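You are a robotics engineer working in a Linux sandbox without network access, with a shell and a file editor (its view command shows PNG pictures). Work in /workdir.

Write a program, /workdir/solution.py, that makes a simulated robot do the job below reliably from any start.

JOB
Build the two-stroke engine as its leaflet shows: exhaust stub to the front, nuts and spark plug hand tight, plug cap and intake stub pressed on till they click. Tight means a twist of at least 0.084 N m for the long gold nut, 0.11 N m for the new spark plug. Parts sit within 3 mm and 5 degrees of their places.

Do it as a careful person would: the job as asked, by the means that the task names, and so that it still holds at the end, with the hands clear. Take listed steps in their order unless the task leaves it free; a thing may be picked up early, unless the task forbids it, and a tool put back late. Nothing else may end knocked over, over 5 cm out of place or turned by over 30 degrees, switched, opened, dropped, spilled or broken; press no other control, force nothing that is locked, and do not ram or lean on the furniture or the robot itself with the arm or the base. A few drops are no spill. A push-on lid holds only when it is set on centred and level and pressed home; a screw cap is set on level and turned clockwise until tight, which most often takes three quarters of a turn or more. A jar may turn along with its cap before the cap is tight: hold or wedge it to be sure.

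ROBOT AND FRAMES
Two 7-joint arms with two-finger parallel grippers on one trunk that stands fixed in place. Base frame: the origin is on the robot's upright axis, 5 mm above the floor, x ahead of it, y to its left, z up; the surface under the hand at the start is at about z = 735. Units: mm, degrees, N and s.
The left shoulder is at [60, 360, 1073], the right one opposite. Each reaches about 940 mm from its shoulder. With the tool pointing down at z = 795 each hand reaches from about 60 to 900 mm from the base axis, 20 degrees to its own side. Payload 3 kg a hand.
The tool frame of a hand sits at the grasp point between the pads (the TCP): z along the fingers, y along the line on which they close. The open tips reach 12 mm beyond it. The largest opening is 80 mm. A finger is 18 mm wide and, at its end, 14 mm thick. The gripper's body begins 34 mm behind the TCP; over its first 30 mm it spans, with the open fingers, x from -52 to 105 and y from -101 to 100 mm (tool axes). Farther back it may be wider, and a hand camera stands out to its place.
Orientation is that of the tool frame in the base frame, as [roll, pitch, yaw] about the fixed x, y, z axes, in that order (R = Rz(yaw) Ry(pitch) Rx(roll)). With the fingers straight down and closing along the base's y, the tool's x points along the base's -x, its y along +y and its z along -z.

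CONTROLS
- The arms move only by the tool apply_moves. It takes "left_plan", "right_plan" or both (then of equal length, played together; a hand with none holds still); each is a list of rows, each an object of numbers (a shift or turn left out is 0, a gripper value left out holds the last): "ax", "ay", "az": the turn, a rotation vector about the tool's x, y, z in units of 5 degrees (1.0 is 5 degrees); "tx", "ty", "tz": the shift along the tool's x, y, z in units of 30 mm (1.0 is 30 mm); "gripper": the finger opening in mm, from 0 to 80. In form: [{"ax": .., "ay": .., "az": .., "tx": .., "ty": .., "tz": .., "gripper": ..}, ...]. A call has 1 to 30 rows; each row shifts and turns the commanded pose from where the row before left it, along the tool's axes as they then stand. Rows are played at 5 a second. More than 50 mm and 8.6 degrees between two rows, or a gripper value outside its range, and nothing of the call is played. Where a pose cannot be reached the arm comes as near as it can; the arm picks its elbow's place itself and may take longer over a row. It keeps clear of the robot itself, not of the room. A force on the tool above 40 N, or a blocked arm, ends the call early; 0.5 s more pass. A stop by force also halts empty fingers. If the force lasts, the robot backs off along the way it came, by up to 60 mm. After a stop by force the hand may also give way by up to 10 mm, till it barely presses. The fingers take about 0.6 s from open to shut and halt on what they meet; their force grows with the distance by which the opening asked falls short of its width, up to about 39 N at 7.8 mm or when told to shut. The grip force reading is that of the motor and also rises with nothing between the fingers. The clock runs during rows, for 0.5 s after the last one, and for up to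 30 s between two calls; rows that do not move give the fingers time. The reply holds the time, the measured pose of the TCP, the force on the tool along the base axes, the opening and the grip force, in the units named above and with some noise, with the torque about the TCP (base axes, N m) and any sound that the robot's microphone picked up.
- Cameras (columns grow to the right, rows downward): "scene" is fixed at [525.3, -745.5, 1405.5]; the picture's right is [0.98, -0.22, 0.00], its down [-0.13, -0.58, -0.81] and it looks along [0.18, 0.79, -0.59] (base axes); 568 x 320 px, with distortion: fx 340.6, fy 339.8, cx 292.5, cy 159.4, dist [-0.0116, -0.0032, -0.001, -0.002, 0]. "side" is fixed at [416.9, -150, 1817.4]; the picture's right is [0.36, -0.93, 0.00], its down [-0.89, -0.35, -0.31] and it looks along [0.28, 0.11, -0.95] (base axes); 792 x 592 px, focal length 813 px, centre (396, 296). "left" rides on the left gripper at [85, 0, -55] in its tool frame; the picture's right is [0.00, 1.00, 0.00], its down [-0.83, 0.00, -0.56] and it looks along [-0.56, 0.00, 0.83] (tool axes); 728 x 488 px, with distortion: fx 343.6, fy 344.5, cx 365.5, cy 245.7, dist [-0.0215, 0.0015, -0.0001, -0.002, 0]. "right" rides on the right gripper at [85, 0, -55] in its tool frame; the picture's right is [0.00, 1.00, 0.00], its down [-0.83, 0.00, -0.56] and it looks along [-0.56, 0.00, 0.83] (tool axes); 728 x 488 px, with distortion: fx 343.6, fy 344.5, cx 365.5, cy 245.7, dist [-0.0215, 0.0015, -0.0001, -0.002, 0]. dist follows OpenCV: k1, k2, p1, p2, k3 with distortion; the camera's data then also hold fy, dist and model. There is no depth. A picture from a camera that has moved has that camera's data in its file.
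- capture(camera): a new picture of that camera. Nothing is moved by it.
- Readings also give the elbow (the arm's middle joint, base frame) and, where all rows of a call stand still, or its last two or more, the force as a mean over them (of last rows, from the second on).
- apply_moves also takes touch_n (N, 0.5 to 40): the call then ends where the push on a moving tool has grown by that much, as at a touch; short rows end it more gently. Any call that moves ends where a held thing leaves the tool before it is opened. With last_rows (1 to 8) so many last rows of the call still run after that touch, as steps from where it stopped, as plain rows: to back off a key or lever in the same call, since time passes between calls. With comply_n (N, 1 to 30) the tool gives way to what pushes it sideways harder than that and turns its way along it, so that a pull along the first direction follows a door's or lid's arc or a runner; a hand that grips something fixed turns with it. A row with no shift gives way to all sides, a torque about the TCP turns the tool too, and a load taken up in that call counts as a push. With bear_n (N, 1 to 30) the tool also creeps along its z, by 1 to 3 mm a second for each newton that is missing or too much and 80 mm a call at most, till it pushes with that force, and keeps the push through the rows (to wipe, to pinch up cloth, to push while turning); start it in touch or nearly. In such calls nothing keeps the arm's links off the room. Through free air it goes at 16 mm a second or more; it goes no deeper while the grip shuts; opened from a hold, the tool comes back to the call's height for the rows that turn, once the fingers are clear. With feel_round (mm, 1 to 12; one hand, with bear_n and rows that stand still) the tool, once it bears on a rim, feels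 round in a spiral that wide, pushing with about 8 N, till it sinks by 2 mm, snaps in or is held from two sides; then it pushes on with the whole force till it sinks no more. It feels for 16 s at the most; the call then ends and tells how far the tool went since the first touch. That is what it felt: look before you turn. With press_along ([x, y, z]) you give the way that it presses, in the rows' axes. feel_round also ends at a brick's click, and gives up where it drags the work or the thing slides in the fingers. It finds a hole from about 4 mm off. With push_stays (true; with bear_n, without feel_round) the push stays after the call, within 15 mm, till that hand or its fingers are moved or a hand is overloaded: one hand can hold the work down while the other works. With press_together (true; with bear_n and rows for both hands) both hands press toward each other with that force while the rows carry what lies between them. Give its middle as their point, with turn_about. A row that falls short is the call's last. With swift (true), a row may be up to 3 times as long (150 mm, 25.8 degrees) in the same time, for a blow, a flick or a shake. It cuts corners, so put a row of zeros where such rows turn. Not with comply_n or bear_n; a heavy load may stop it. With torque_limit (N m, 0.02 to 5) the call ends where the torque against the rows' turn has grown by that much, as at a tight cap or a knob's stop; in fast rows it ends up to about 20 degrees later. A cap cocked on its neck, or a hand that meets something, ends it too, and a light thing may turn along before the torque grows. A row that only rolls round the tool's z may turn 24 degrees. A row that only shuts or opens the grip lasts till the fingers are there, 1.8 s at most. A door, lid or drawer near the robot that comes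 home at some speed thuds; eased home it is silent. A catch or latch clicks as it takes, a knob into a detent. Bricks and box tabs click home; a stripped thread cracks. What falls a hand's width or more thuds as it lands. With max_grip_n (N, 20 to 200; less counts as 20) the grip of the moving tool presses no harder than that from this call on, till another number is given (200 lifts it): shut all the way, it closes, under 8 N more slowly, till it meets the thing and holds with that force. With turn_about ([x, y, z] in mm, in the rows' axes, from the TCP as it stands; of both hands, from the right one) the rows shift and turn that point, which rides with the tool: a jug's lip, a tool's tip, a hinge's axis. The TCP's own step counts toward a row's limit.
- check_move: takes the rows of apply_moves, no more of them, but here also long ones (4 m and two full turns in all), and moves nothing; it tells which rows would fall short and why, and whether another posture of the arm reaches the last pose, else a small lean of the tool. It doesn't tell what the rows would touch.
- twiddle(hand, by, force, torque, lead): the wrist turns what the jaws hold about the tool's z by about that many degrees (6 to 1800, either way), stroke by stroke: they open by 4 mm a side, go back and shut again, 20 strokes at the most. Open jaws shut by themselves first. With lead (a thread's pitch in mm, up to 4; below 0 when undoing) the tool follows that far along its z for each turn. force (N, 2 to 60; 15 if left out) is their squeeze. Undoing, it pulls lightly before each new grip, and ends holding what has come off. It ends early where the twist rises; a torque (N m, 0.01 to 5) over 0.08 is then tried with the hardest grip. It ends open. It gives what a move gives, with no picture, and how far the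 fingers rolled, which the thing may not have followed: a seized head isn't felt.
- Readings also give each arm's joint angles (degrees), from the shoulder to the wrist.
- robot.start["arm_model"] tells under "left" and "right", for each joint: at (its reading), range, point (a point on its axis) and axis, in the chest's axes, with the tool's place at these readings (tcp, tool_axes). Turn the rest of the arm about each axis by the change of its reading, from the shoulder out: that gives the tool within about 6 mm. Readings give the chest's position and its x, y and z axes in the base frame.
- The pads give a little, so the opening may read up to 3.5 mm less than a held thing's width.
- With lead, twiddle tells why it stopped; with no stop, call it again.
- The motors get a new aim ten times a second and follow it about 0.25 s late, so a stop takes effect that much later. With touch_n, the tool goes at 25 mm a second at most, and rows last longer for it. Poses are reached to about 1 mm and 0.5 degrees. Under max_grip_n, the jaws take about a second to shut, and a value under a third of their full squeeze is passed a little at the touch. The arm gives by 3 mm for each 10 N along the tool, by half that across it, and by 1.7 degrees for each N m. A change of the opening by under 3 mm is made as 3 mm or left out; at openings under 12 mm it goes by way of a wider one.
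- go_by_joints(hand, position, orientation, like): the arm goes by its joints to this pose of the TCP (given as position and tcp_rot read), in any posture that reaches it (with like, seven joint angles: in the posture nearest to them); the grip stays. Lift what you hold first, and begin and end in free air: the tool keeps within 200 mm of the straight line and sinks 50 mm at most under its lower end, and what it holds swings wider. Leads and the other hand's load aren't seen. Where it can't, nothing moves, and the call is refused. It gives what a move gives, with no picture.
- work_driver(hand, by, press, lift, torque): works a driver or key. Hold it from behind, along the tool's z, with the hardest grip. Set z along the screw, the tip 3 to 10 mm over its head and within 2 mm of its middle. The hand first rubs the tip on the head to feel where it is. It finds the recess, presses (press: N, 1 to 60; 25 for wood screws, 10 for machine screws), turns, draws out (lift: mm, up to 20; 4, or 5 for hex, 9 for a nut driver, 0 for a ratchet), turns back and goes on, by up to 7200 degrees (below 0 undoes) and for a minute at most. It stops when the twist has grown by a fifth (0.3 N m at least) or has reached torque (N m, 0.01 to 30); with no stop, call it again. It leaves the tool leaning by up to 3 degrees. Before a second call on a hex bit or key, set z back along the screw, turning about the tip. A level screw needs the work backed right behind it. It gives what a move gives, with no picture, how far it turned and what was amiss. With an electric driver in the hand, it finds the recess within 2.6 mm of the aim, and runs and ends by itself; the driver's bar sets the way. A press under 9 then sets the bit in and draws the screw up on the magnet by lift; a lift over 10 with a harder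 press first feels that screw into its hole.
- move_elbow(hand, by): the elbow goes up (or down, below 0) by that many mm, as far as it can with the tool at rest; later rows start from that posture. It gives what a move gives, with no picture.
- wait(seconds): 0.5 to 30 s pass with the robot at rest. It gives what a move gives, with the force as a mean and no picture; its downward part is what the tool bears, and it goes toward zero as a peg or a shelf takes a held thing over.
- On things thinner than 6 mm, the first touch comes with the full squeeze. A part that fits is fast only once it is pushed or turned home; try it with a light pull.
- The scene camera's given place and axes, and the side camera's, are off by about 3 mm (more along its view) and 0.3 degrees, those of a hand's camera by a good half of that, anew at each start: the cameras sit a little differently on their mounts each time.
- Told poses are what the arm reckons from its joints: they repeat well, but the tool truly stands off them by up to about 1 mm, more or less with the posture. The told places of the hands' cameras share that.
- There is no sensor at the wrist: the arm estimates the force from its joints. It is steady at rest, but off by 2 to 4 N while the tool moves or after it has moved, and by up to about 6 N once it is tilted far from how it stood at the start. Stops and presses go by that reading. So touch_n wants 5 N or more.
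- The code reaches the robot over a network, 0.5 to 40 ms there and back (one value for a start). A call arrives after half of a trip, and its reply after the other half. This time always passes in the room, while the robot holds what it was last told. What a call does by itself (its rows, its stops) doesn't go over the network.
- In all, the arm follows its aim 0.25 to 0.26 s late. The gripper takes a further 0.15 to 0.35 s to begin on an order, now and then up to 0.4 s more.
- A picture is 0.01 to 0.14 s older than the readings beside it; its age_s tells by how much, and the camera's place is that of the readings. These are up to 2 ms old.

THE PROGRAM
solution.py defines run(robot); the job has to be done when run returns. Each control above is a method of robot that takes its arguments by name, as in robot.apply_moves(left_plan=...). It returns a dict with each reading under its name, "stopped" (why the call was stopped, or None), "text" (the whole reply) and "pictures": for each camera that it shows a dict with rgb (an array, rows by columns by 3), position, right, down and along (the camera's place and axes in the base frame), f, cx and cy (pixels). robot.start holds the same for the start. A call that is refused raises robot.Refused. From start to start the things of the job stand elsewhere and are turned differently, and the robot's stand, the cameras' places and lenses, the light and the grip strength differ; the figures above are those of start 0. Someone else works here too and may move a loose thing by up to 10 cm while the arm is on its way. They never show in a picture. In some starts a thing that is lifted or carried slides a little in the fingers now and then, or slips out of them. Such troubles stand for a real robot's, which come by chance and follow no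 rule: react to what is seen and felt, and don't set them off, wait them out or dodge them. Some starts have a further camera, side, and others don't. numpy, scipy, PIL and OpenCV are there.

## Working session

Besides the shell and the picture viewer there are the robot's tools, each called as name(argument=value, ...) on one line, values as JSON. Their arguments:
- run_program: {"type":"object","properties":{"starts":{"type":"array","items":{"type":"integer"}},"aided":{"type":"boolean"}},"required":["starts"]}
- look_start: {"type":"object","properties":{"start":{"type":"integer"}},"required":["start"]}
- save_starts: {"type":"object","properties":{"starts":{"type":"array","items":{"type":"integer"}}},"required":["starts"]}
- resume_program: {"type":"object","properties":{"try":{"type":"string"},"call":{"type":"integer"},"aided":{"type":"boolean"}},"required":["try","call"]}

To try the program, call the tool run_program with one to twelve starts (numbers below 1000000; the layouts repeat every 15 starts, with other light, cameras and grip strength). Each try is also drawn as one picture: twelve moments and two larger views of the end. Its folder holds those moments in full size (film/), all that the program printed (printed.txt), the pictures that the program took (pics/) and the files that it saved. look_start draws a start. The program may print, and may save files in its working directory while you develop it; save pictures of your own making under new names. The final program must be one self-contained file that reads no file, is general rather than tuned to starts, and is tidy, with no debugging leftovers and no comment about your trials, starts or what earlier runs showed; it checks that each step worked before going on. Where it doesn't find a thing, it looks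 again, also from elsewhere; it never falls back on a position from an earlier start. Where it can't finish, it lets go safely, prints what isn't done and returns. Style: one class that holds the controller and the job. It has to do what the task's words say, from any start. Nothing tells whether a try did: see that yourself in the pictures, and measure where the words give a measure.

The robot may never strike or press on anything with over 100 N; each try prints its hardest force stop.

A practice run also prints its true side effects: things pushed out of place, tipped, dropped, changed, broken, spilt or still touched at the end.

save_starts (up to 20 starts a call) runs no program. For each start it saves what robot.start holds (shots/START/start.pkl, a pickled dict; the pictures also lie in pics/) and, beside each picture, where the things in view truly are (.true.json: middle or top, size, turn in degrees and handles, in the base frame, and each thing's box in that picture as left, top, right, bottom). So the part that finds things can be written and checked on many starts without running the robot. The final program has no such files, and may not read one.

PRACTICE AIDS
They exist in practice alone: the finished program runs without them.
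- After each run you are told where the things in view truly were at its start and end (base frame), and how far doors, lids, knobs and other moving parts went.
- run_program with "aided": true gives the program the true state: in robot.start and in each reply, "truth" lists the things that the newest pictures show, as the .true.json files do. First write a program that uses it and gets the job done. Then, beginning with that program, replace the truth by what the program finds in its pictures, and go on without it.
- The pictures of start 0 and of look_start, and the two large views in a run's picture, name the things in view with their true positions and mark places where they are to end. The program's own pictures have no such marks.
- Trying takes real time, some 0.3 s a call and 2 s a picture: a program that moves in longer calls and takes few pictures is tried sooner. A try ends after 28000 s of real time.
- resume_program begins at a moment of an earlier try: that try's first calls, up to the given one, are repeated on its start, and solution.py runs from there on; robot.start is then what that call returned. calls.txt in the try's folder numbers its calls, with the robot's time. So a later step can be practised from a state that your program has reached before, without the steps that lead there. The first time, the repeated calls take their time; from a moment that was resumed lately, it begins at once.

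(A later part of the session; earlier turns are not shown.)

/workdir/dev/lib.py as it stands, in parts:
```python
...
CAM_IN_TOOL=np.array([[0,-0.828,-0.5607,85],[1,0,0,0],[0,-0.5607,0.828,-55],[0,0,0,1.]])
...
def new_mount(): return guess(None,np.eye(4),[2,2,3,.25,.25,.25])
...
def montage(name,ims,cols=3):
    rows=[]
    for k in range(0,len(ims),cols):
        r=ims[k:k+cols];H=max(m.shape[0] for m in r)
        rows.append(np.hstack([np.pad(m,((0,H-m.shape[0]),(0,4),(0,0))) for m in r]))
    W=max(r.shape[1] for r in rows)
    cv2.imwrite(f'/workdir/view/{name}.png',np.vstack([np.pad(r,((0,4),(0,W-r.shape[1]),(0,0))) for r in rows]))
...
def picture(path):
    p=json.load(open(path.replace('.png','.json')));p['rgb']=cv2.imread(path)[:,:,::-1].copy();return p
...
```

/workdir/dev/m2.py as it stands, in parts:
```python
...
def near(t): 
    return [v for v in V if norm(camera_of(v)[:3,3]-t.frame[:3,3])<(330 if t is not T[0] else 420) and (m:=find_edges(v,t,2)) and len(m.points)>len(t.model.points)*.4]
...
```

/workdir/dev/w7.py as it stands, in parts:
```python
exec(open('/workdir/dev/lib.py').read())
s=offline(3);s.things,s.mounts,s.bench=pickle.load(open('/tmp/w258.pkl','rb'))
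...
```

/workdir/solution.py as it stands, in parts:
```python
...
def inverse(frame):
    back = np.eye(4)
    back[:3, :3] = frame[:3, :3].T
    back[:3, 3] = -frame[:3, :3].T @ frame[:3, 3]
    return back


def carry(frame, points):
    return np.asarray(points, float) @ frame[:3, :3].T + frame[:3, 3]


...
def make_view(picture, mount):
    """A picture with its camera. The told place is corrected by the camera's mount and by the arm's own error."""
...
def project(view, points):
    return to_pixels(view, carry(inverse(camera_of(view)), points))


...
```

run_program(starts=[268,269,270,271,272,273,274,275,276,277])

```text
start 268: the program ran to its end; ended at 1722 s after 698 calls; force stops 0; side effects: none; picture: runs/054_start268/film.png
truly, at the start (base frame, mm): green base gasket middle [811.0, 338.0, 762.0], turned -107.0 degrees; copper head gasket middle [916.0, 305.0, 762.0], turned -107.0 degrees; finned cylinder barrel middle [513.0, 216.0, 776.0], turned -71.0 degrees; small finned head middle [701.0, 199.0, 758.0], turned 124.0 degrees; hollow dowel middle [490.0, -173.0, 753.0], turned 31.0 degrees; hollow dowel middle [750.0, -409.0, 753.0], turned 25.0 degrees; thick black washer middle [636.0, -174.0, 770.0], turned -100.0 degrees; thick black washer middle [627.0, -223.0, 770.0], turned -100.0 degrees; thick black washer middle [618.0, -272.0, 770.0], turned -100.0 degrees; thick black washer middle [609.0, -322.0, 770.0], turned -100.0 degrees; reed valve middle [840.0, -346.0, 762.0], turned 108.0 degrees; long gold nut middle [585.0, -165.0, 768.0], turned -100.0 degrees; long gold nut middle [576.0, -214.0, 768.0], turned -100.0 degrees; long gold nut middle [567.0, -263.0, 768.0], turned -100.0 degrees; long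 gold nut middle [558.0, -312.0, 768.0], turned -100.0 degrees; new spark plug middle [677.0, -283.0, 784.0], turned -100.0 degrees
truly, at the end (base frame, mm): green base gasket middle [662.0, 26.0, 838.0], turned -100.0 degrees; copper head gasket middle [662.0, 26.0, 901.0], turned -101.0 degrees; finned cylinder barrel middle [652.0, 28.0, 870.0], turned -100.0 degrees; small finned head middle [662.0, 27.0, 915.0], turned 79.0 degrees; thick black washer middle [695.0, 50.0, 930.0], turned -101.0 degrees; thick black washer middle [629.0, 4.0, 930.0], turned -64.0 degrees; thick black washer middle [685.0, -6.0, 930.0], turned -78.0 degrees; thick black washer middle [639.0, 59.0, 930.0], turned -62.0 degrees; reed valve middle [648.0, -54.0, 808.0], turned -100.0 degrees; long gold nut middle [694.0, 49.0, 940.0], turned -83.0 degrees; long gold nut middle [629.0, 4.0, 940.0], turned -126.0 degrees; long gold nut middle [684.0, -6.0, 940.0], turned -135.0 degrees; long gold nut middle [639.0, 59.0, 940.0], turned -58.0 degrees; new spark plug middle [662.0, 27.0, 948.0], turned -67.0 degrees; red plug cap middle [662.0, 27.0, 974.0], turned -66.0 degrees; black intake stub middle [648.0, -54.0, 837.0], turned -86.0 degrees
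The engine is built.

start 269: the program ran to its end; ended at 2034 s after 820 calls; force stops 0; side effects: none; picture: runs/054_start269/film.png
truly, at the start (base frame, mm): green base gasket middle [579.0, 506.0, 765.0], turned -81.0 degrees; copper head gasket middle [688.0, 524.0, 765.0], turned -81.0 degrees; finned cylinder barrel middle [397.0, 303.0, 779.0], turned 134.0 degrees; small finned head middle [669.0, 387.0, 761.0], turned -167.0 degrees; hollow dowel middle [533.0, -100.0, 755.0], turned -158.0 degrees; hollow dowel middle [568.0, 37.0, 753.0], turned 113.0 degrees; thick black washer middle [657.0, -30.0, 772.0], turned -90.0 degrees; thick black washer middle [657.0, -80.0, 772.0], turned -90.0 degrees; thick black washer middle [657.0, -130.0, 772.0], turned -90.0 degrees; thick black washer middle [657.0, -180.0, 772.0], turned -90.0 degrees; reed valve middle [501.0, 121.0, 764.0], turned 81.0 degrees; long gold nut middle [605.0, -30.0, 771.0], turned -90.0 degrees; long gold nut middle [605.0, -80.0, 771.0], turned -90.0 degrees; long gold nut middle [605.0, -130.0, 771.0], turned -90.0 degrees; long gold nut middle [605.0, -180.0, 771.0], turned -90.0 degrees; new spark plug middle [717.0, -130.0, 787.0], turned -90.0 degrees
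truly, at the end (base frame, mm): green base gasket middle [616.0, 170.0, 841.0], turned -79.0 degrees; copper head gasket middle [616.0, 170.0, 904.0], turned -79.0 degrees; finned cylinder barrel middle [607.0, 168.0, 872.0], turned -79.0 degrees; small finned head middle [615.0, 170.0, 918.0], turned -79.0 degrees; hollow dowel middle [649.0, 148.0, 843.0], turned -150.0 degrees; hollow dowel middle [583.0, 192.0, 842.0], turned -131.0 degrees; thick black washer middle [638.0, 203.0, 932.0], turned -64.0 degrees; thick black washer middle [593.0, 137.0, 932.0], turned -53.0 degrees; thick black washer middle [648.0, 148.0, 932.0], turned -65.0 degrees; thick black washer middle [582.0, 192.0, 932.0], turned -64.0 degrees; reed valve middle [632.0, 89.0, 810.0], turned 101.0 degrees; long gold nut middle [638.0, 203.0, 943.0], turned -61.0 degrees; long gold nut middle [593.0, 137.0, 943.0], turned -74.0 degrees; long gold nut middle [648.0, 148.0, 943.0], turned -83.0 degrees; long gold nut middle [583.0, 192.0, 943.0], turned -83.0 degrees; new spark plug middle [615.0, 170.0, 951.0], turned -70.0 degrees
The copper head gasket: it slipped out of the fingers.
The long gold nut: it slipped out of the fingers.
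The plug cap: it slipped out of the fingers.
The engine is built.

start 270: the program ran to its end; ended at 2033 s after 845 calls; force stops 0; side effects: none; picture: runs/054_start270/film.png
truly, at the start (base frame, mm): green base gasket middle [594.0, 343.0, 761.0], turned -70.0 degrees; copper head gasket middle [698.0, 380.0, 761.0], turned -70.0 degrees; finned cylinder barrel middle [515.0, 138.0, 775.0], turned 10.0 degrees; small finned head middle [654.0, 212.0, 757.0], turned -102.0 degrees; hollow dowel middle [782.0, 155.0, 751.0], turned 56.0 degrees; hollow dowel middle [763.0, -50.0, 751.0], turned 81.0 degrees; thick black washer middle [719.0, -180.0, 768.0], turned -78.0 degrees; thick black washer middle [730.0, -229.0, 768.0], turned -78.0 degrees; thick black washer middle [740.0, -278.0, 768.0], turned -78.0 degrees; thick black washer middle [751.0, -327.0, 768.0], turned -78.0 degrees; reed valve middle [804.0, 37.0, 760.0], turned -60.0 degrees; long gold nut middle [668.0, -191.0, 767.0], turned -78.0 degrees; long gold nut middle [679.0, -240.0, 767.0], turned -78.0 degrees; long gold nut middle [689.0, -289.0, 767.0], turned -78.0 degrees; long gold nut middle [700.0, -338.0, 767.0], turned -78.0 degrees; new spark plug middle [799.0, -265.0, 783.0], turned -78.0 degrees
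truly, at the end (base frame, mm): green base gasket middle [672.0, 43.0, 837.0], turned -81.0 degrees; copper head gasket middle [672.0, 42.0, 900.0], turned -81.0 degrees; finned cylinder barrel middle [662.0, 41.0, 868.0], turned -81.0 degrees; small finned head middle [671.0, 43.0, 914.0], turned -81.0 degrees; hollow dowel middle [704.0, 20.0, 838.0], turned 94.0 degrees; hollow dowel middle [640.0, 66.0, 839.0], turned 80.0 degrees; thick black washer middle [695.0, 74.0, 928.0], turned -78.0 degrees; thick black washer middle [648.0, 11.0, 928.0], turned -66.0 degrees; thick black washer middle [704.0, 19.0, 928.0], turned -51.0 degrees; thick black washer middle [640.0, 65.0, 928.0], turned -52.0 degrees; reed valve middle [685.0, -39.0, 806.0], turned 99.0 degrees; long gold nut middle [695.0, 75.0, 939.0], turned -122.0 degrees; long gold nut middle [648.0, 11.0, 939.0], turned -60.0 degrees; long gold nut middle [703.0, 19.0, 939.0], turned -71.0 degrees; long gold nut middle [639.0, 66.0, 939.0], turned -68.0 degrees; new spark plug middle [671.0, 43.0, 947.0], turned -43.0 degrees
The reed valve: it did not lie as it was thought to.
The engine is built.

start 271: the program ran to its end; ended at 1904 s after 766 calls; force stops 0; side effects: none; picture: runs/054_start271/film.png
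truly, at the start (base frame, mm): green base gasket middle [508.0, 292.0, 761.0], turned -76.0 degrees; copper head gasket middle [614.0, 319.0, 761.0], turned -76.0 degrees; finned cylinder barrel middle [802.0, -56.0, 775.0], turned -16.0 degrees; small finned head middle [747.0, 176.0, 757.0], turned -92.0 degrees; hollow dowel middle [944.0, -315.0, 752.0], turned 164.0 degrees; hollow dowel middle [836.0, -405.0, 752.0], turned -125.0 degrees; thick black washer middle [715.0, -199.0, 769.0], turned -76.0 degrees; thick black washer middle [727.0, -247.0, 769.0], turned -76.0 degrees; thick black washer middle [738.0, -296.0, 769.0], turned -76.0 degrees; thick black washer middle [750.0, -344.0, 769.0], turned -76.0 degrees; reed valve middle [480.0, -157.0, 761.0], turned -177.0 degrees; long gold nut middle [664.0, -211.0, 767.0], turned -76.0 degrees; long gold nut middle [676.0, -260.0, 767.0], turned -76.0 degrees; long gold nut middle [688.0, -308.0, 767.0], turned -76.0 degrees; long gold nut middle [700.0, -357.0, 767.0], turned -76.0 degrees; new spark plug middle [797.0, -282.0, 784.0], turned -76.0 degrees
truly, at the end (base frame, mm): green base gasket middle [676.0, -1.0, 837.0], turned -80.0 degrees; copper head gasket middle [676.0, -1.0, 900.0], turned -80.0 degrees; finned cylinder barrel middle [667.0, -2.0, 869.0], turned -80.0 degrees; small finned head middle [676.0, -1.0, 914.0], turned -80.0 degrees; hollow dowel middle [644.0, 22.0, 839.0], turned 64.0 degrees; hollow dowel middle [709.0, -24.0, 840.0], turned -135.0 degrees; thick black washer middle [699.0, 31.0, 929.0], turned -65.0 degrees; thick black washer middle [653.0, -34.0, 929.0], turned -51.0 degrees; thick black washer middle [708.0, -23.0, 929.0], turned -50.0 degrees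; thick black washer middle [644.0, 22.0, 929.0], turned -50.0 degrees; reed valve middle [691.0, -83.0, 807.0], turned 100.0 degrees; long gold nut middle [699.0, 31.0, 939.0], turned -60.0 degrees; long gold nut middle [653.0, -34.0, 939.0], turned -63.0 degrees; long gold nut middle [708.0, -24.0, 939.0], turned -69.0 degrees; long gold nut middle [643.0, 21.0, 939.0], turned -67.0 degrees; new spark plug middle [676.0, -1.0, 948.0], turned -43.0 degrees
The engine is built.

start 272: the program ran to its end; ended at 1837 s after 746 calls; force stops 0; side effects: none; picture: runs/054_start272/film.png
truly, at the start (base frame, mm): green base gasket middle [550.0, 398.0, 753.0], turned -78.0 degrees; copper head gasket middle [658.0, 421.0, 753.0], turned -78.0 degrees; finned cylinder barrel middle [543.0, 139.0, 767.0], turned 119.0 degrees; small finned head middle [680.0, 280.0, 749.0], turned -52.0 degrees; hollow dowel middle [752.0, -340.0, 744.0], turned -17.0 degrees; hollow dowel middle [776.0, 82.0, 744.0], turned -141.0 degrees; thick black washer middle [708.0, -104.0, 761.0], turned -74.0 degrees; thick black washer middle [722.0, -152.0, 761.0], turned -74.0 degrees; thick black washer middle [736.0, -200.0, 761.0], turned -74.0 degrees; thick black washer middle [749.0, -248.0, 761.0], turned -74.0 degrees; reed valve middle [509.0, -18.0, 753.0], turned -26.0 degrees; long gold nut middle [658.0, -118.0, 759.0], turned -74.0 degrees; long gold nut middle [672.0, -166.0, 759.0], turned -74.0 degrees; long gold nut middle [686.0, -214.0, 759.0], turned -74.0 degrees; long gold nut middle [699.0, -262.0, 759.0], turned -74.0 degrees; new spark plug middle [793.0, -183.0, 776.0], turned -74.0 degrees
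truly, at the end (base frame, mm): green base gasket middle [676.0, 85.0, 829.0], turned -77.0 degrees; copper head gasket middle [676.0, 84.0, 893.0], turned -76.0 degrees; finned cylinder barrel middle [666.0, 82.0, 861.0], turned -77.0 degrees; small finned head middle [677.0, 84.0, 906.0], turned -76.0 degrees; hollow dowel middle [642.0, 105.0, 831.0], turned 22.0 degrees; hollow dowel middle [710.0, 63.0, 831.0], turned -11.0 degrees; thick black washer middle [697.0, 117.0, 921.0], turned -72.0 degrees; thick black washer middle [655.0, 50.0, 921.0], turned -70.0 degrees; thick black washer middle [709.0, 63.0, 921.0], turned -47.0 degrees; thick black washer middle [642.0, 105.0, 921.0], turned -46.0 degrees; reed valve middle [696.0, 4.0, 799.0], turned -76.0 degrees; long gold nut middle [697.0, 118.0, 931.0], turned -12.0 degrees; long gold nut middle [655.0, 50.0, 931.0], turned -56.0 degrees; long gold nut middle [710.0, 63.0, 931.0], turned -126.0 degrees; long gold nut middle [642.0, 105.0, 931.0], turned -62.0 degrees; new spark plug middle [677.0, 84.0, 940.0], turned -38.0 degrees
The engine is built.

start 273: the program ran to its end; ended at 2596 s after 1074 calls; force stops 0; side effects: none; picture: runs/054_start273/film.png
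truly, at the start (base frame, mm): green base gasket middle [813.0, 275.0, 752.0], turned -98.0 degrees; copper head gasket middle [922.0, 260.0, 752.0], turned -98.0 degrees; finned cylinder barrel middle [524.0, 114.0, 766.0], turned 118.0 degrees; small finned head middle [764.0, 159.0, 748.0], turned -80.0 degrees; hollow dowel middle [751.0, -30.0, 743.0], turned 75.0 degrees; hollow dowel middle [537.0, -32.0, 743.0], turned 10.0 degrees; thick black washer middle [535.0, -197.0, 760.0], turned -97.0 degrees; thick black washer middle [530.0, -246.0, 760.0], turned -97.0 degrees; thick black washer middle [524.0, -296.0, 760.0], turned -97.0 degrees; thick black washer middle [518.0, -346.0, 760.0], turned -97.0 degrees; reed valve middle [829.0, -116.0, 752.0], turned -110.0 degrees; long gold nut middle [484.0, -190.0, 758.0], turned -96.0 degrees; long gold nut middle [478.0, -240.0, 758.0], turned -97.0 degrees; long gold nut middle [472.0, -290.0, 758.0], turned -97.0 degrees; long gold nut middle [466.0, -340.0, 758.0], turned -97.0 degrees; new spark plug middle [584.0, -303.0, 775.0], turned -97.0 degrees
truly, at the end (base frame, mm): green base gasket middle [665.0, -26.0, 828.0], turned -98.0 degrees; copper head gasket middle [663.0, -26.0, 891.0], turned -98.0 degrees; finned cylinder barrel middle [655.0, -25.0, 860.0], turned -98.0 degrees; small finned head middle [664.0, -26.0, 905.0], turned -98.0 degrees; hollow dowel middle [641.0, 6.0, 830.0], turned -2.0 degrees; thick black washer middle [695.0, -2.0, 920.0], turned -55.0 degrees; thick black washer middle [633.0, -50.0, 920.0], turned -72.0 degrees; thick black washer middle [688.0, -58.0, 920.0], turned -53.0 degrees; thick black washer middle [641.0, 5.0, 920.0], turned -76.0 degrees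; reed valve middle [653.0, -108.0, 798.0], turned 82.0 degrees; long gold nut middle [696.0, -2.0, 930.0], turned -80.0 degrees; long gold nut middle [632.0, -50.0, 930.0], turned -5.0 degrees; long gold nut middle [688.0, -58.0, 930.0], turned -88.0 degrees; long gold nut middle [640.0, 6.0, 930.0], turned -55.0 degrees; new spark plug middle [664.0, -26.0, 939.0], turned -76.0 degrees; red plug cap middle [664.0, -26.0, 964.0], turned -60.0 degrees
The copper head gasket: it had to be put aside.
The dowel: it had to be put aside.
The cylinder barrel: it slipped out of the fingers.
The long gold nut: it slipped out of the fingers.
The long gold nut: it was no longer at its place.
The reed valve: it did not lie as it was thought to.
The engine is built.

start 274: the program ran to its end; ended at 1859 s after 709 calls; force stops 0; side effects: none; picture: runs/054_start274/film.png
truly, at the start (base frame, mm): green base gasket middle [737.0, 361.0, 760.0], turned -92.0 degrees; copper head gasket middle [847.0, 357.0, 760.0], turned -92.0 degrees; finned cylinder barrel middle [441.0, 60.0, 774.0], turned -67.0 degrees; small finned head middle [751.0, 224.0, 756.0], turned 167.0 degrees; hollow dowel middle [598.0, -367.0, 751.0], turned -87.0 degrees; hollow dowel middle [778.0, -396.0, 751.0], turned 44.0 degrees; thick black washer middle [645.0, -150.0, 768.0], turned -106.0 degrees; thick black washer middle [631.0, -198.0, 768.0], turned -106.0 degrees; thick black washer middle [617.0, -246.0, 768.0], turned -106.0 degrees; thick black washer middle [604.0, -294.0, 768.0], turned -106.0 degrees; reed valve middle [781.0, -26.0, 760.0], turned 92.0 degrees; long gold nut middle [595.0, -135.0, 766.0], turned -106.0 degrees; long gold nut middle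 [581.0, -184.0, 766.0], turned -106.0 degrees; long gold nut middle [567.0, -232.0, 766.0], turned -106.0 degrees; long gold nut middle [554.0, -280.0, 766.0], turned -106.0 degrees; new spark plug middle [675.0, -262.0, 782.0], turned -106.0 degrees
truly, at the end (base frame, mm): green base gasket middle [666.0, 52.0, 836.0], turned -101.0 degrees; copper head gasket middle [666.0, 53.0, 899.0], turned -101.0 degrees; finned cylinder barrel middle [657.0, 54.0, 868.0], turned -102.0 degrees; small finned head middle [666.0, 52.0, 913.0], turned -101.0 degrees; hollow dowel middle [688.0, 20.0, 838.0], turned -72.0 degrees; hollow dowel middle [644.0, 85.0, 838.0], turned 78.0 degrees; thick black washer middle [699.0, 74.0, 928.0], turned -94.0 degrees; thick black washer middle [633.0, 30.0, 928.0], turned -67.0 degrees; thick black washer middle [688.0, 20.0, 928.0], turned -101.0 degrees; thick black washer middle [643.0, 85.0, 928.0], turned -61.0 degrees; reed valve middle [651.0, -28.0, 806.0], turned 80.0 degrees; long gold nut middle [699.0, 74.0, 938.0], turned -81.0 degrees; long gold nut middle [633.0, 30.0, 938.0], turned -111.0 degrees; long gold nut middle [688.0, 19.0, 938.0], turned -134.0 degrees; long gold nut middle [644.0, 85.0, 938.0], turned -116.0 degrees; new spark plug middle [666.0, 52.0, 946.0], turned -65.0 degrees
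The engine is built.

start 275: the program ran to its end; ended at 1915 s after 789 calls; force stops 0; side effects: none; picture: runs/054_start275/film.png
truly, at the start (base frame, mm): green base gasket middle [630.0, 527.0, 765.0], turned -91.0 degrees; copper head gasket middle [740.0, 526.0, 765.0], turned -91.0 degrees; finned cylinder barrel middle [730.0, 396.0, 780.0], turned 89.0 degrees; small finned head middle [499.0, 226.0, 762.0], turned 70.0 degrees; hollow dowel middle [819.0, 152.0, 756.0], turned -17.0 degrees; hollow dowel middle [796.0, 194.0, 756.0], turned -142.0 degrees; thick black washer middle [637.0, -36.0, 773.0], turned -87.0 degrees; thick black washer middle [640.0, -86.0, 773.0], turned -87.0 degrees; thick black washer middle [643.0, -136.0, 773.0], turned -87.0 degrees; thick black washer middle [646.0, -186.0, 773.0], turned -87.0 degrees; reed valve middle [526.0, 97.0, 765.0], turned 128.0 degrees; long gold nut middle [585.0, -39.0, 772.0], turned -87.0 degrees; long gold nut middle [588.0, -89.0, 772.0], turned -87.0 degrees; long gold nut middle [591.0, -139.0, 772.0], turned -87.0 degrees; long gold nut middle [594.0, -189.0, 772.0], turned -87.0 degrees; new spark plug middle [703.0, -133.0, 788.0], turned -87.0 degrees
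truly, at the end (base frame, mm): green base gasket middle [658.0, 188.0, 841.0], turned -87.0 degrees; copper head gasket middle [659.0, 188.0, 905.0], turned -86.0 degrees; finned cylinder barrel middle [649.0, 188.0, 873.0], turned -86.0 degrees; small finned head middle [658.0, 189.0, 919.0], turned 94.0 degrees; hollow dowel middle [629.0, 214.0, 843.0], turned -90.0 degrees; thick black washer middle [684.0, 218.0, 933.0], turned -72.0 degrees; thick black washer middle [632.0, 158.0, 933.0], turned -72.0 degrees; thick black washer middle [688.0, 162.0, 933.0], turned -71.0 degrees; thick black washer middle [629.0, 214.0, 933.0], turned -62.0 degrees; reed valve middle [665.0, 106.0, 811.0], turned -86.0 degrees; long gold nut middle [685.0, 218.0, 944.0], turned 129.0 degrees; long gold nut middle [632.0, 158.0, 944.0], turned -67.0 degrees; long gold nut middle [688.0, 162.0, 944.0], turned -75.0 degrees; long gold nut middle [629.0, 214.0, 944.0], turned -73.0 degrees; new spark plug middle [658.0, 189.0, 952.0], turned -79.0 degrees; red plug cap middle [658.0, 189.0, 977.0], turned 7.0 degrees
The washer: it slipped out of the fingers.
The long gold nut: it slipped out of the fingers.
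The plug cap: it slipped out of the fingers.
The engine is built.

start 276: the program ran to its end; ended at 1727 s after 731 calls; force stops 0; side effects: none; picture: runs/054_start276/film.png
truly, at the start (base frame, mm): green base gasket middle [598.0, 447.0, 760.0], turned -81.0 degrees; copper head gasket middle [707.0, 465.0, 760.0], turned -81.0 degrees; finned cylinder barrel middle [753.0, 184.0, 774.0], turned 115.0 degrees; small finned head middle [614.0, 320.0, 756.0], turned -66.0 degrees; hollow dowel middle [636.0, -287.0, 751.0], turned 61.0 degrees; hollow dowel middle [524.0, 100.0, 751.0], turned 124.0 degrees; thick black washer middle [590.0, -43.0, 768.0], turned -85.0 degrees; thick black washer middle [594.0, -93.0, 768.0], turned -85.0 degrees; thick black washer middle [598.0, -143.0, 768.0], turned -85.0 degrees; thick black washer middle [602.0, -192.0, 768.0], turned -85.0 degrees; reed valve middle [821.0, -122.0, 760.0], turned -126.0 degrees; long gold nut middle [538.0, -47.0, 766.0], turned -85.0 degrees; long gold nut middle [542.0, -97.0, 766.0], turned -85.0 degrees; long gold nut middle [546.0, -147.0, 766.0], turned -85.0 degrees; long gold nut middle [551.0, -197.0, 766.0], turned -85.0 degrees; new spark plug middle [658.0, -138.0, 783.0], turned -85.0 degrees
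truly, at the end (base frame, mm): green base gasket middle [628.0, 147.0, 836.0], turned -80.0 degrees; copper head gasket middle [628.0, 147.0, 899.0], turned 10.0 degrees; finned cylinder barrel middle [619.0, 145.0, 868.0], turned -80.0 degrees; small finned head middle [629.0, 147.0, 913.0], turned -80.0 degrees; hollow dowel middle [596.0, 170.0, 838.0], turned 104.0 degrees; thick black washer middle [651.0, 180.0, 928.0], turned -41.0 degrees; thick black washer middle [606.0, 115.0, 928.0], turned -56.0 degrees; thick black washer middle [660.0, 125.0, 928.0], turned -66.0 degrees; thick black washer middle [595.0, 170.0, 928.0], turned -58.0 degrees; reed valve middle [643.0, 66.0, 806.0], turned -80.0 degrees; long gold nut middle [651.0, 179.0, 938.0], turned -63.0 degrees; long gold nut middle [605.0, 115.0, 938.0], turned -78.0 degrees; long gold nut middle [660.0, 124.0, 938.0], turned -85.0 degrees; long gold nut middle [596.0, 170.0, 938.0], turned -83.0 degrees; new spark plug middle [629.0, 147.0, 947.0], turned -46.0 degrees; red plug cap middle [629.0, 147.0, 972.0], turned -61.0 degrees
The copper head gasket: it slipped out of the fingers.
The long gold nut: it slipped out of the fingers.
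The engine is built.

start 277: the program ran to its end; ended at 1780 s after 734 calls; force stops 0; side effects: none; picture: runs/054_start277/film.png
truly, at the start (base frame, mm): green base gasket middle [566.0, 525.0, 752.0], turned -76.0 degrees; copper head gasket middle [673.0, 552.0, 752.0], turned -76.0 degrees; finned cylinder barrel middle [359.0, 296.0, 766.0], turned 155.0 degrees; small finned head middle [687.0, 384.0, 748.0], turned 69.0 degrees; hollow dowel middle [784.0, 168.0, 743.0], turned -154.0 degrees; hollow dowel middle [812.0, 97.0, 743.0], turned 101.0 degrees; thick black washer middle [628.0, 17.0, 760.0], turned -93.0 degrees; thick black washer middle [625.0, -33.0, 760.0], turned -93.0 degrees; thick black washer middle [623.0, -83.0, 760.0], turned -93.0 degrees; thick black washer middle [620.0, -133.0, 760.0], turned -93.0 degrees; reed valve middle [750.0, 275.0, 752.0], turned 17.0 degrees; long gold nut middle [576.0, 20.0, 758.0], turned -93.0 degrees; long gold nut middle [573.0, -30.0, 758.0], turned -93.0 degrees; long gold nut middle [571.0, -80.0, 758.0], turned -93.0 degrees; long gold nut middle [568.0, -130.0, 758.0], turned -93.0 degrees; new spark plug middle [682.0, -86.0, 774.0], turned -93.0 degrees
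truly, at the end (base frame, mm): finned cylinder barrel middle [610.0, 205.0, 860.0], turned -77.0 degrees; small finned head middle [619.0, 208.0, 905.0], turned 103.0 degrees; hollow dowel middle [586.0, 229.0, 830.0], turned 151.0 degrees; hollow dowel middle [653.0, 186.0, 831.0], turned 51.0 degrees; thick black washer middle [640.0, 242.0, 919.0], turned -63.0 degrees; thick black washer middle [598.0, 175.0, 919.0], turned -79.0 degrees; thick black washer middle [653.0, 187.0, 919.0], turned -77.0 degrees; thick black washer middle [586.0, 230.0, 919.0], turned -34.0 degrees; reed valve middle [638.0, 128.0, 798.0], turned -77.0 degrees; long gold nut middle [640.0, 242.0, 930.0], turned -57.0 degrees; long gold nut middle [598.0, 175.0, 930.0], turned -75.0 degrees; long gold nut middle [653.0, 187.0, 930.0], turned -83.0 degrees; long gold nut middle [586.0, 229.0, 930.0], turned -65.0 degrees; new spark plug middle [619.0, 208.0, 938.0], turned -64.0 degrees; red plug cap middle [619.0, 208.0, 964.0], turned -79.0 degrees; black intake stub middle [638.0, 128.0, 826.0], turned -48.0 degrees
The engine is built.
```

```bash
cd /workdir; export OMP_NUM_THREADS=1; python dev/v1.py 054 268:662,26,838,-100 269:616,170,841,-79 270:672,43,837,-81 271:676,-1,837,-80 272:676,84,829,-77 273:664,-26,828,-98 274:666,52,836,-101 275:658,188,841,-86 276:628,147,836,-80 277:619,208,828,-77; cp view/a.png view/b.png; cat dev/end.py; cd dev; python end.py 054
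```

```text
268 cap 676_right.png off [-1.1   0.46 -2.05] tilt 0.1 0.86 | stub 750_right.png off [0.06 0.3  0.11] tilt 0.9 0.72
269 cap 808_right.png off [-0.22  0.5  -1.75] tilt 0.1 0.85 | stub 874_right.png off [1.4  0.41 0.29] tilt 0.4 0.72
270 cap 761_right.png off [-0.92  0.87 -2.18] tilt 0.0 0.87 | stub 900_right.png off [ 1.33  0.56 -0.13] tilt 0.6 0.69
271 cap 750_right.png off [ 0.18  0.51 -2.3 ] tilt 0.1 0.85 | stub 820_right.png off [ 1.14  0.8  -0.51] tilt 0.7 0.70
272 cap 726_right.png off [-0.04  1.24 -1.69] tilt 0.1 0.83 | stub 797_right.png off [1.15 1.11 0.26] tilt 1.1 0.74
273 cap 1005_right.png off [-0.67  0.42 -1.31] tilt 0.2 0.84 | stub 1132_right.png off [0.65 0.84 0.58] tilt 1.1 0.72
274 cap 704_right.png off [-0.13  0.27 -1.89] tilt 0.2 0.83 | stub 759_right.png off [1.08 0.15 0.31] tilt 0.7 0.70
275 cap 740_left.png off [-0.5   0.18 -1.48] tilt 0.3 0.92 | stub 843_right.png off [ 0.22  0.85 -0.41] tilt 0.5 0.64
276 cap 721_right.png off [-0.09  1.5  -1.05] tilt 0.2 0.84 | stub 784_right.png off [0.68 0.77 1.06] tilt 0.4 0.72
277 cap 687_right.png off [-0.18  0.61 -0.7 ] tilt 0.1 0.87 | stub 784_right.png off [1.06 1.18 1.17] tilt 0.7 0.73
exec(open('/workdir/dev/f0.py').read())
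ims=[]
for d in sorted(glob.glob(f'/workdir/runs/{sys.argv[1]}_start*')):
    st=d.split('start')[1];s=offline(0);P=picture(d+'/pics/000_scene.png');v=make_view(P,guess(None,np.eye(4),[1]*6))
    for h in HANDS: s.robot.start['pictures'][h]=picture(d+f'/pics/000_{h}.png')
    c=s.find_crankcase([s.look(h,s.robot.start['pictures'][h]) for h in HANDS]);c=c.frame if c else pose(660,50,740,-90)
    im=cv2.imread(sorted(glob.glob(d+'/film/*'))[-1]);k=im.shape[1]/v.rgb.shape[1];p=project(v,carry(c,(30,0,130)))*k;r=170*k*v.focal[0]/carry(inverse(v.told),c[:3,3])[2];z=130/r
    im=cv2.warpAffine(im,np.array([[z,0,80-z*p[0]],[0,z,130-z*p[1]]]),(160,260),flags=cv2.INTER_CUBIC);im=np.uint8(255*(im/255.)**.75);cv2.putText(im,st,(2,14),0,.5,(0,255,255),1);ims.append(im)
ims+=[ims[0]*0]*(-len(ims)%6)
cv2.imwrite('../view/a.png',np.vstack([np.hstack(ims[i:i+6]) for i in range(0,len(ims),6)]))
```

View /workdir/view/b.png

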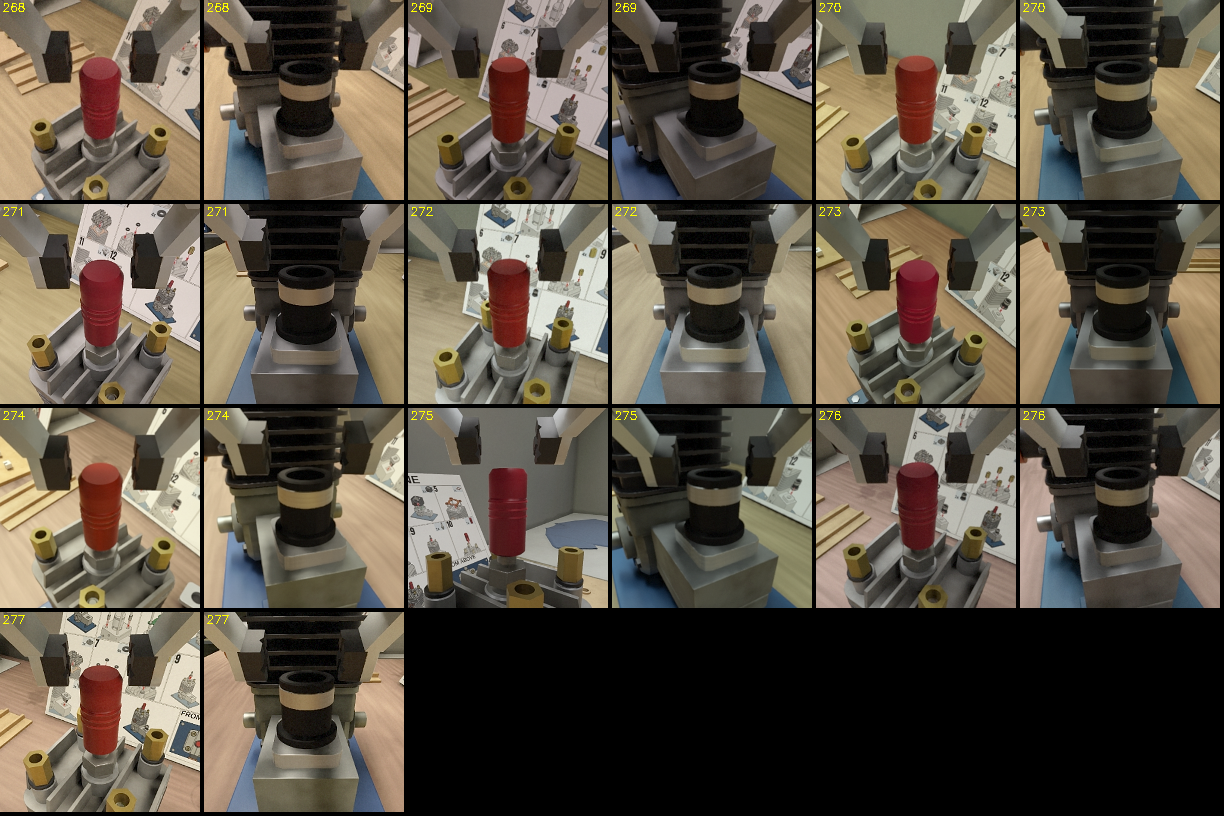

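View /workdir/view/a.png

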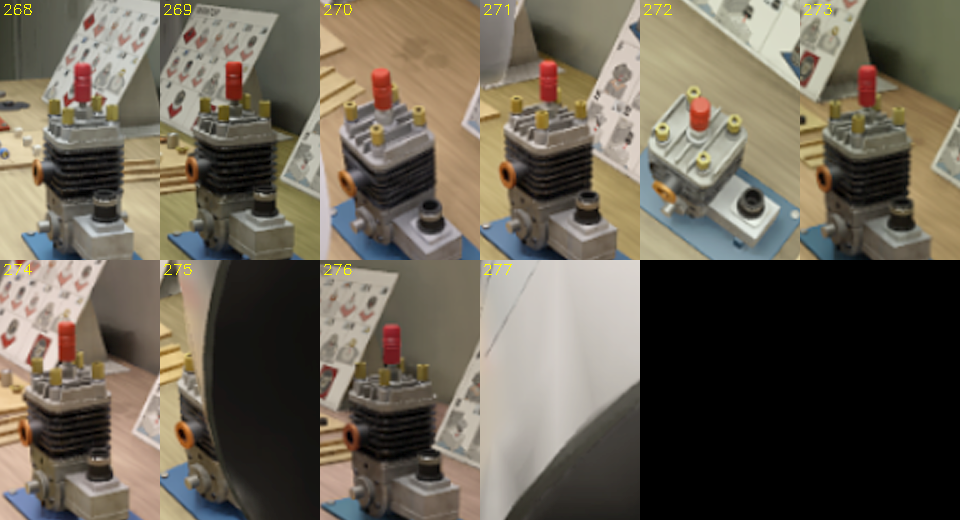

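```bash
cd /workdir; export OMP_NUM_THREADS=1; cat > dev/v2.py <<'E'
exec(open('/workdir/dev/lib.py').read())
ims=[]
for a in sys.argv[2:]:
    st,r=a.split(':');x,y,z,yaw=map(float,r.split(','))
    files=sorted(glob.glob(f'/workdir/runs/{sys.argv[1]}_start{st}/pics/*_[lr]*.png'),key=lambda f:int(os.path.basename(f).split('_')[0]))
    best={}
    for f in files[:len(files)*2//3]:
        v=make_view(picture(f),new_mount())
        for k,dz in (('green',1),('copper',64)):
            c=np.array([x,y,z+dz]);d=carry(inverse(v.told),c)[2]
            if not 60<d<330: continue
            px=project(v,c+27*np.array([[np.cos(t),np.sin(t),0] for t in np.linspace(0,6.28,40)])).astype(int)
            if (px<10).any() or (px>=[718,478]).any(): continue
            R,G,B=np.log(v.rgb[px[:,1],px[:,0]].astype(float)+8).T
            s=np.mean(G-R>0.08) if k=='green' else np.mean(R-G>0.42)
            if s>best.get(k,(0,))[0]: best[k]=(s,f,project(v,c),d,v.rgb)
    for k,(s,f,p,d,rgb) in best.items():
        zf=120/(62*344/d);im=cv2.warpAffine(rgb[:,:,::-1],np.array([[-zf,0,120+zf*p[0]],[0,-zf,120+zf*p[1]]]),(240,240),flags=cv2.INTER_CUBIC)
        im=np.uint8(255*(im/255.)**.75);cv2.putText(im,f'{st} {os.path.basename(f)[:-4]}',(2,14),0,.5,(0,255,255),1);ims.append(im)
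montage('a',ims,4)
E
python dev/v2.py 054 268:662,26,838,-100 273:664,-26,828,-98 275:658,188,841,-86 276:628,147,836,-80 277:619,208,828,-77 269:616,170,841,-79; cmp solution.py runs/054_start268/solution.py && echo final-file-is-the-tested-one
```

```text
final-file-is-the-tested-one
```

View /workdir/view/a.png

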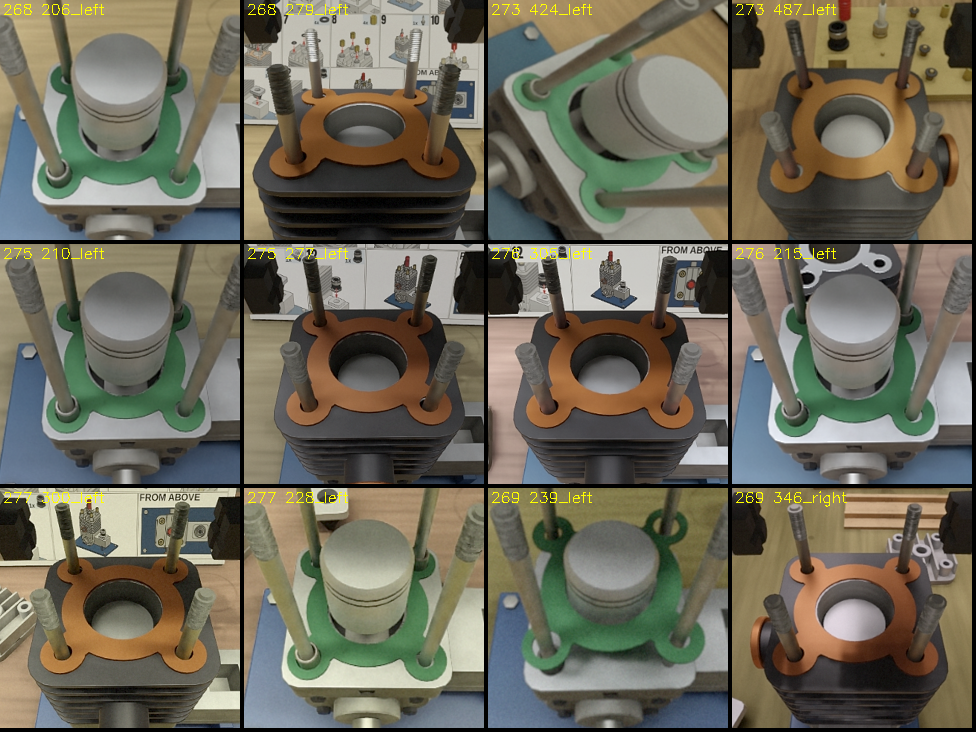

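```bash
cd /workdir; export OMP_NUM_THREADS=1; cat > dev/v3.py <<'E'
exec(open('/workdir/dev/lib.py').read())
ims=[]
for st,c,last in ((268,(684,-6,840),206),(273,(688,-58,830),424),(275,(688,162,843),210),(276,(660,124,838),215)):
    c=np.array(c,float);num=lambda f:int(os.path.basename(f).split('_')[0]);near=[]
    for f in sorted(glob.glob(f'/workdir/runs/054_start{st}/pics/*_[lr]*.png'),key=num):
        if num(f)>last: break
        v=make_view(picture(f),new_mount());t=(v.told@inverse(CAM_IN_TOOL))[:3,3]
        if norm(t-c)<20: near.append((f,v))
    f,v=near[-1];p=project(v,c);zf=130/(34*344/carry(inverse(v.told),c)[2])
    im=cv2.warpAffine(v.rgb[:,:,::-1],np.array([[-zf,0,130+zf*p[0]],[0,-zf,130+zf*p[1]]]),(260,260),flags=cv2.INTER_CUBIC)
    im=np.uint8(255*(im/255.)**.75);cv2.putText(im,f'{st} {os.path.basename(f)[:-4]}',(2,14),0,.5,(0,255,255),1);ims.append(im)
montage('a',ims,4)
E
python dev/v3.py; grep -n -E "^SNUG|HAND_TIGHT =|HAND_TIGHT" solution.py | head -3; grep -n -i -E "start [0-9]|trial run|earlier run|debug|TODO|layout" solution.py; grep -c "^class" solution.py; grep "^class" solution.py; head -30 solution.py
```

```text
23:SNUG, HAND_TIGHT = 0.14, 0.2    # twists in N m; the job asks for 0.084 on the nuts and 0.11 on the plug
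2115:            self.twiddle(name, 90, HAND_TIGHT)
2
class Setback(Exception):
class EngineBuilder:
"""Builds the two-stroke engine from its leaflet with two arms and their hand cameras."""

import re
from contextlib import suppress
from functools import lru_cache, partial
from itertools import product
from types import SimpleNamespace as Record

import cv2
import numpy as np
from numpy.linalg import norm
from scipy.ndimage import map_coordinates, maximum_filter1d
from scipy.spatial import ConvexHull, KDTree
from scipy.spatial.transform import Rotation

EDGE_FLOOR = 2.5        # weakest edge that counts, in grey levels a pixel
PIXEL_NOISE = 0.5
SURE = 0.7              # the share of its edges that has to show for a thing to count as found at a glance
FOUND = 0.55            # the share that will do at a closer look
PRESENT = 0.45          # the share that will do where the thing is known to have been
LIKELY = 0.35           # the share that makes a place worth a closer look
LEVEL, ASLANT = 0.02, 6.0   # the degrees by which a fit may tip a part that rests level, or that leans on something
SNUG, HAND_TIGHT = 0.14, 0.2    # twists in N m; the job asks for 0.084 on the nuts and 0.11 on the plug
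CLICKS = {"click", "snap"}
HANDS = ("left", "right")
SIDE = {"left": 1.0, "right": -1.0}

# ---------------------------------------------------------------- geometry

UP = np.array([0.0, 0.0, 1.0])
```

View /workdir/view/a.png

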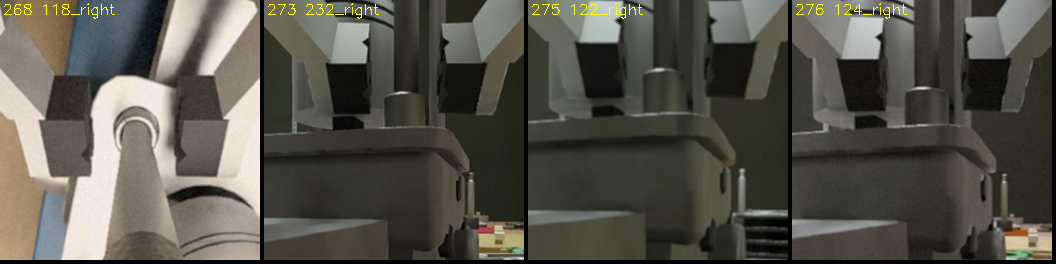

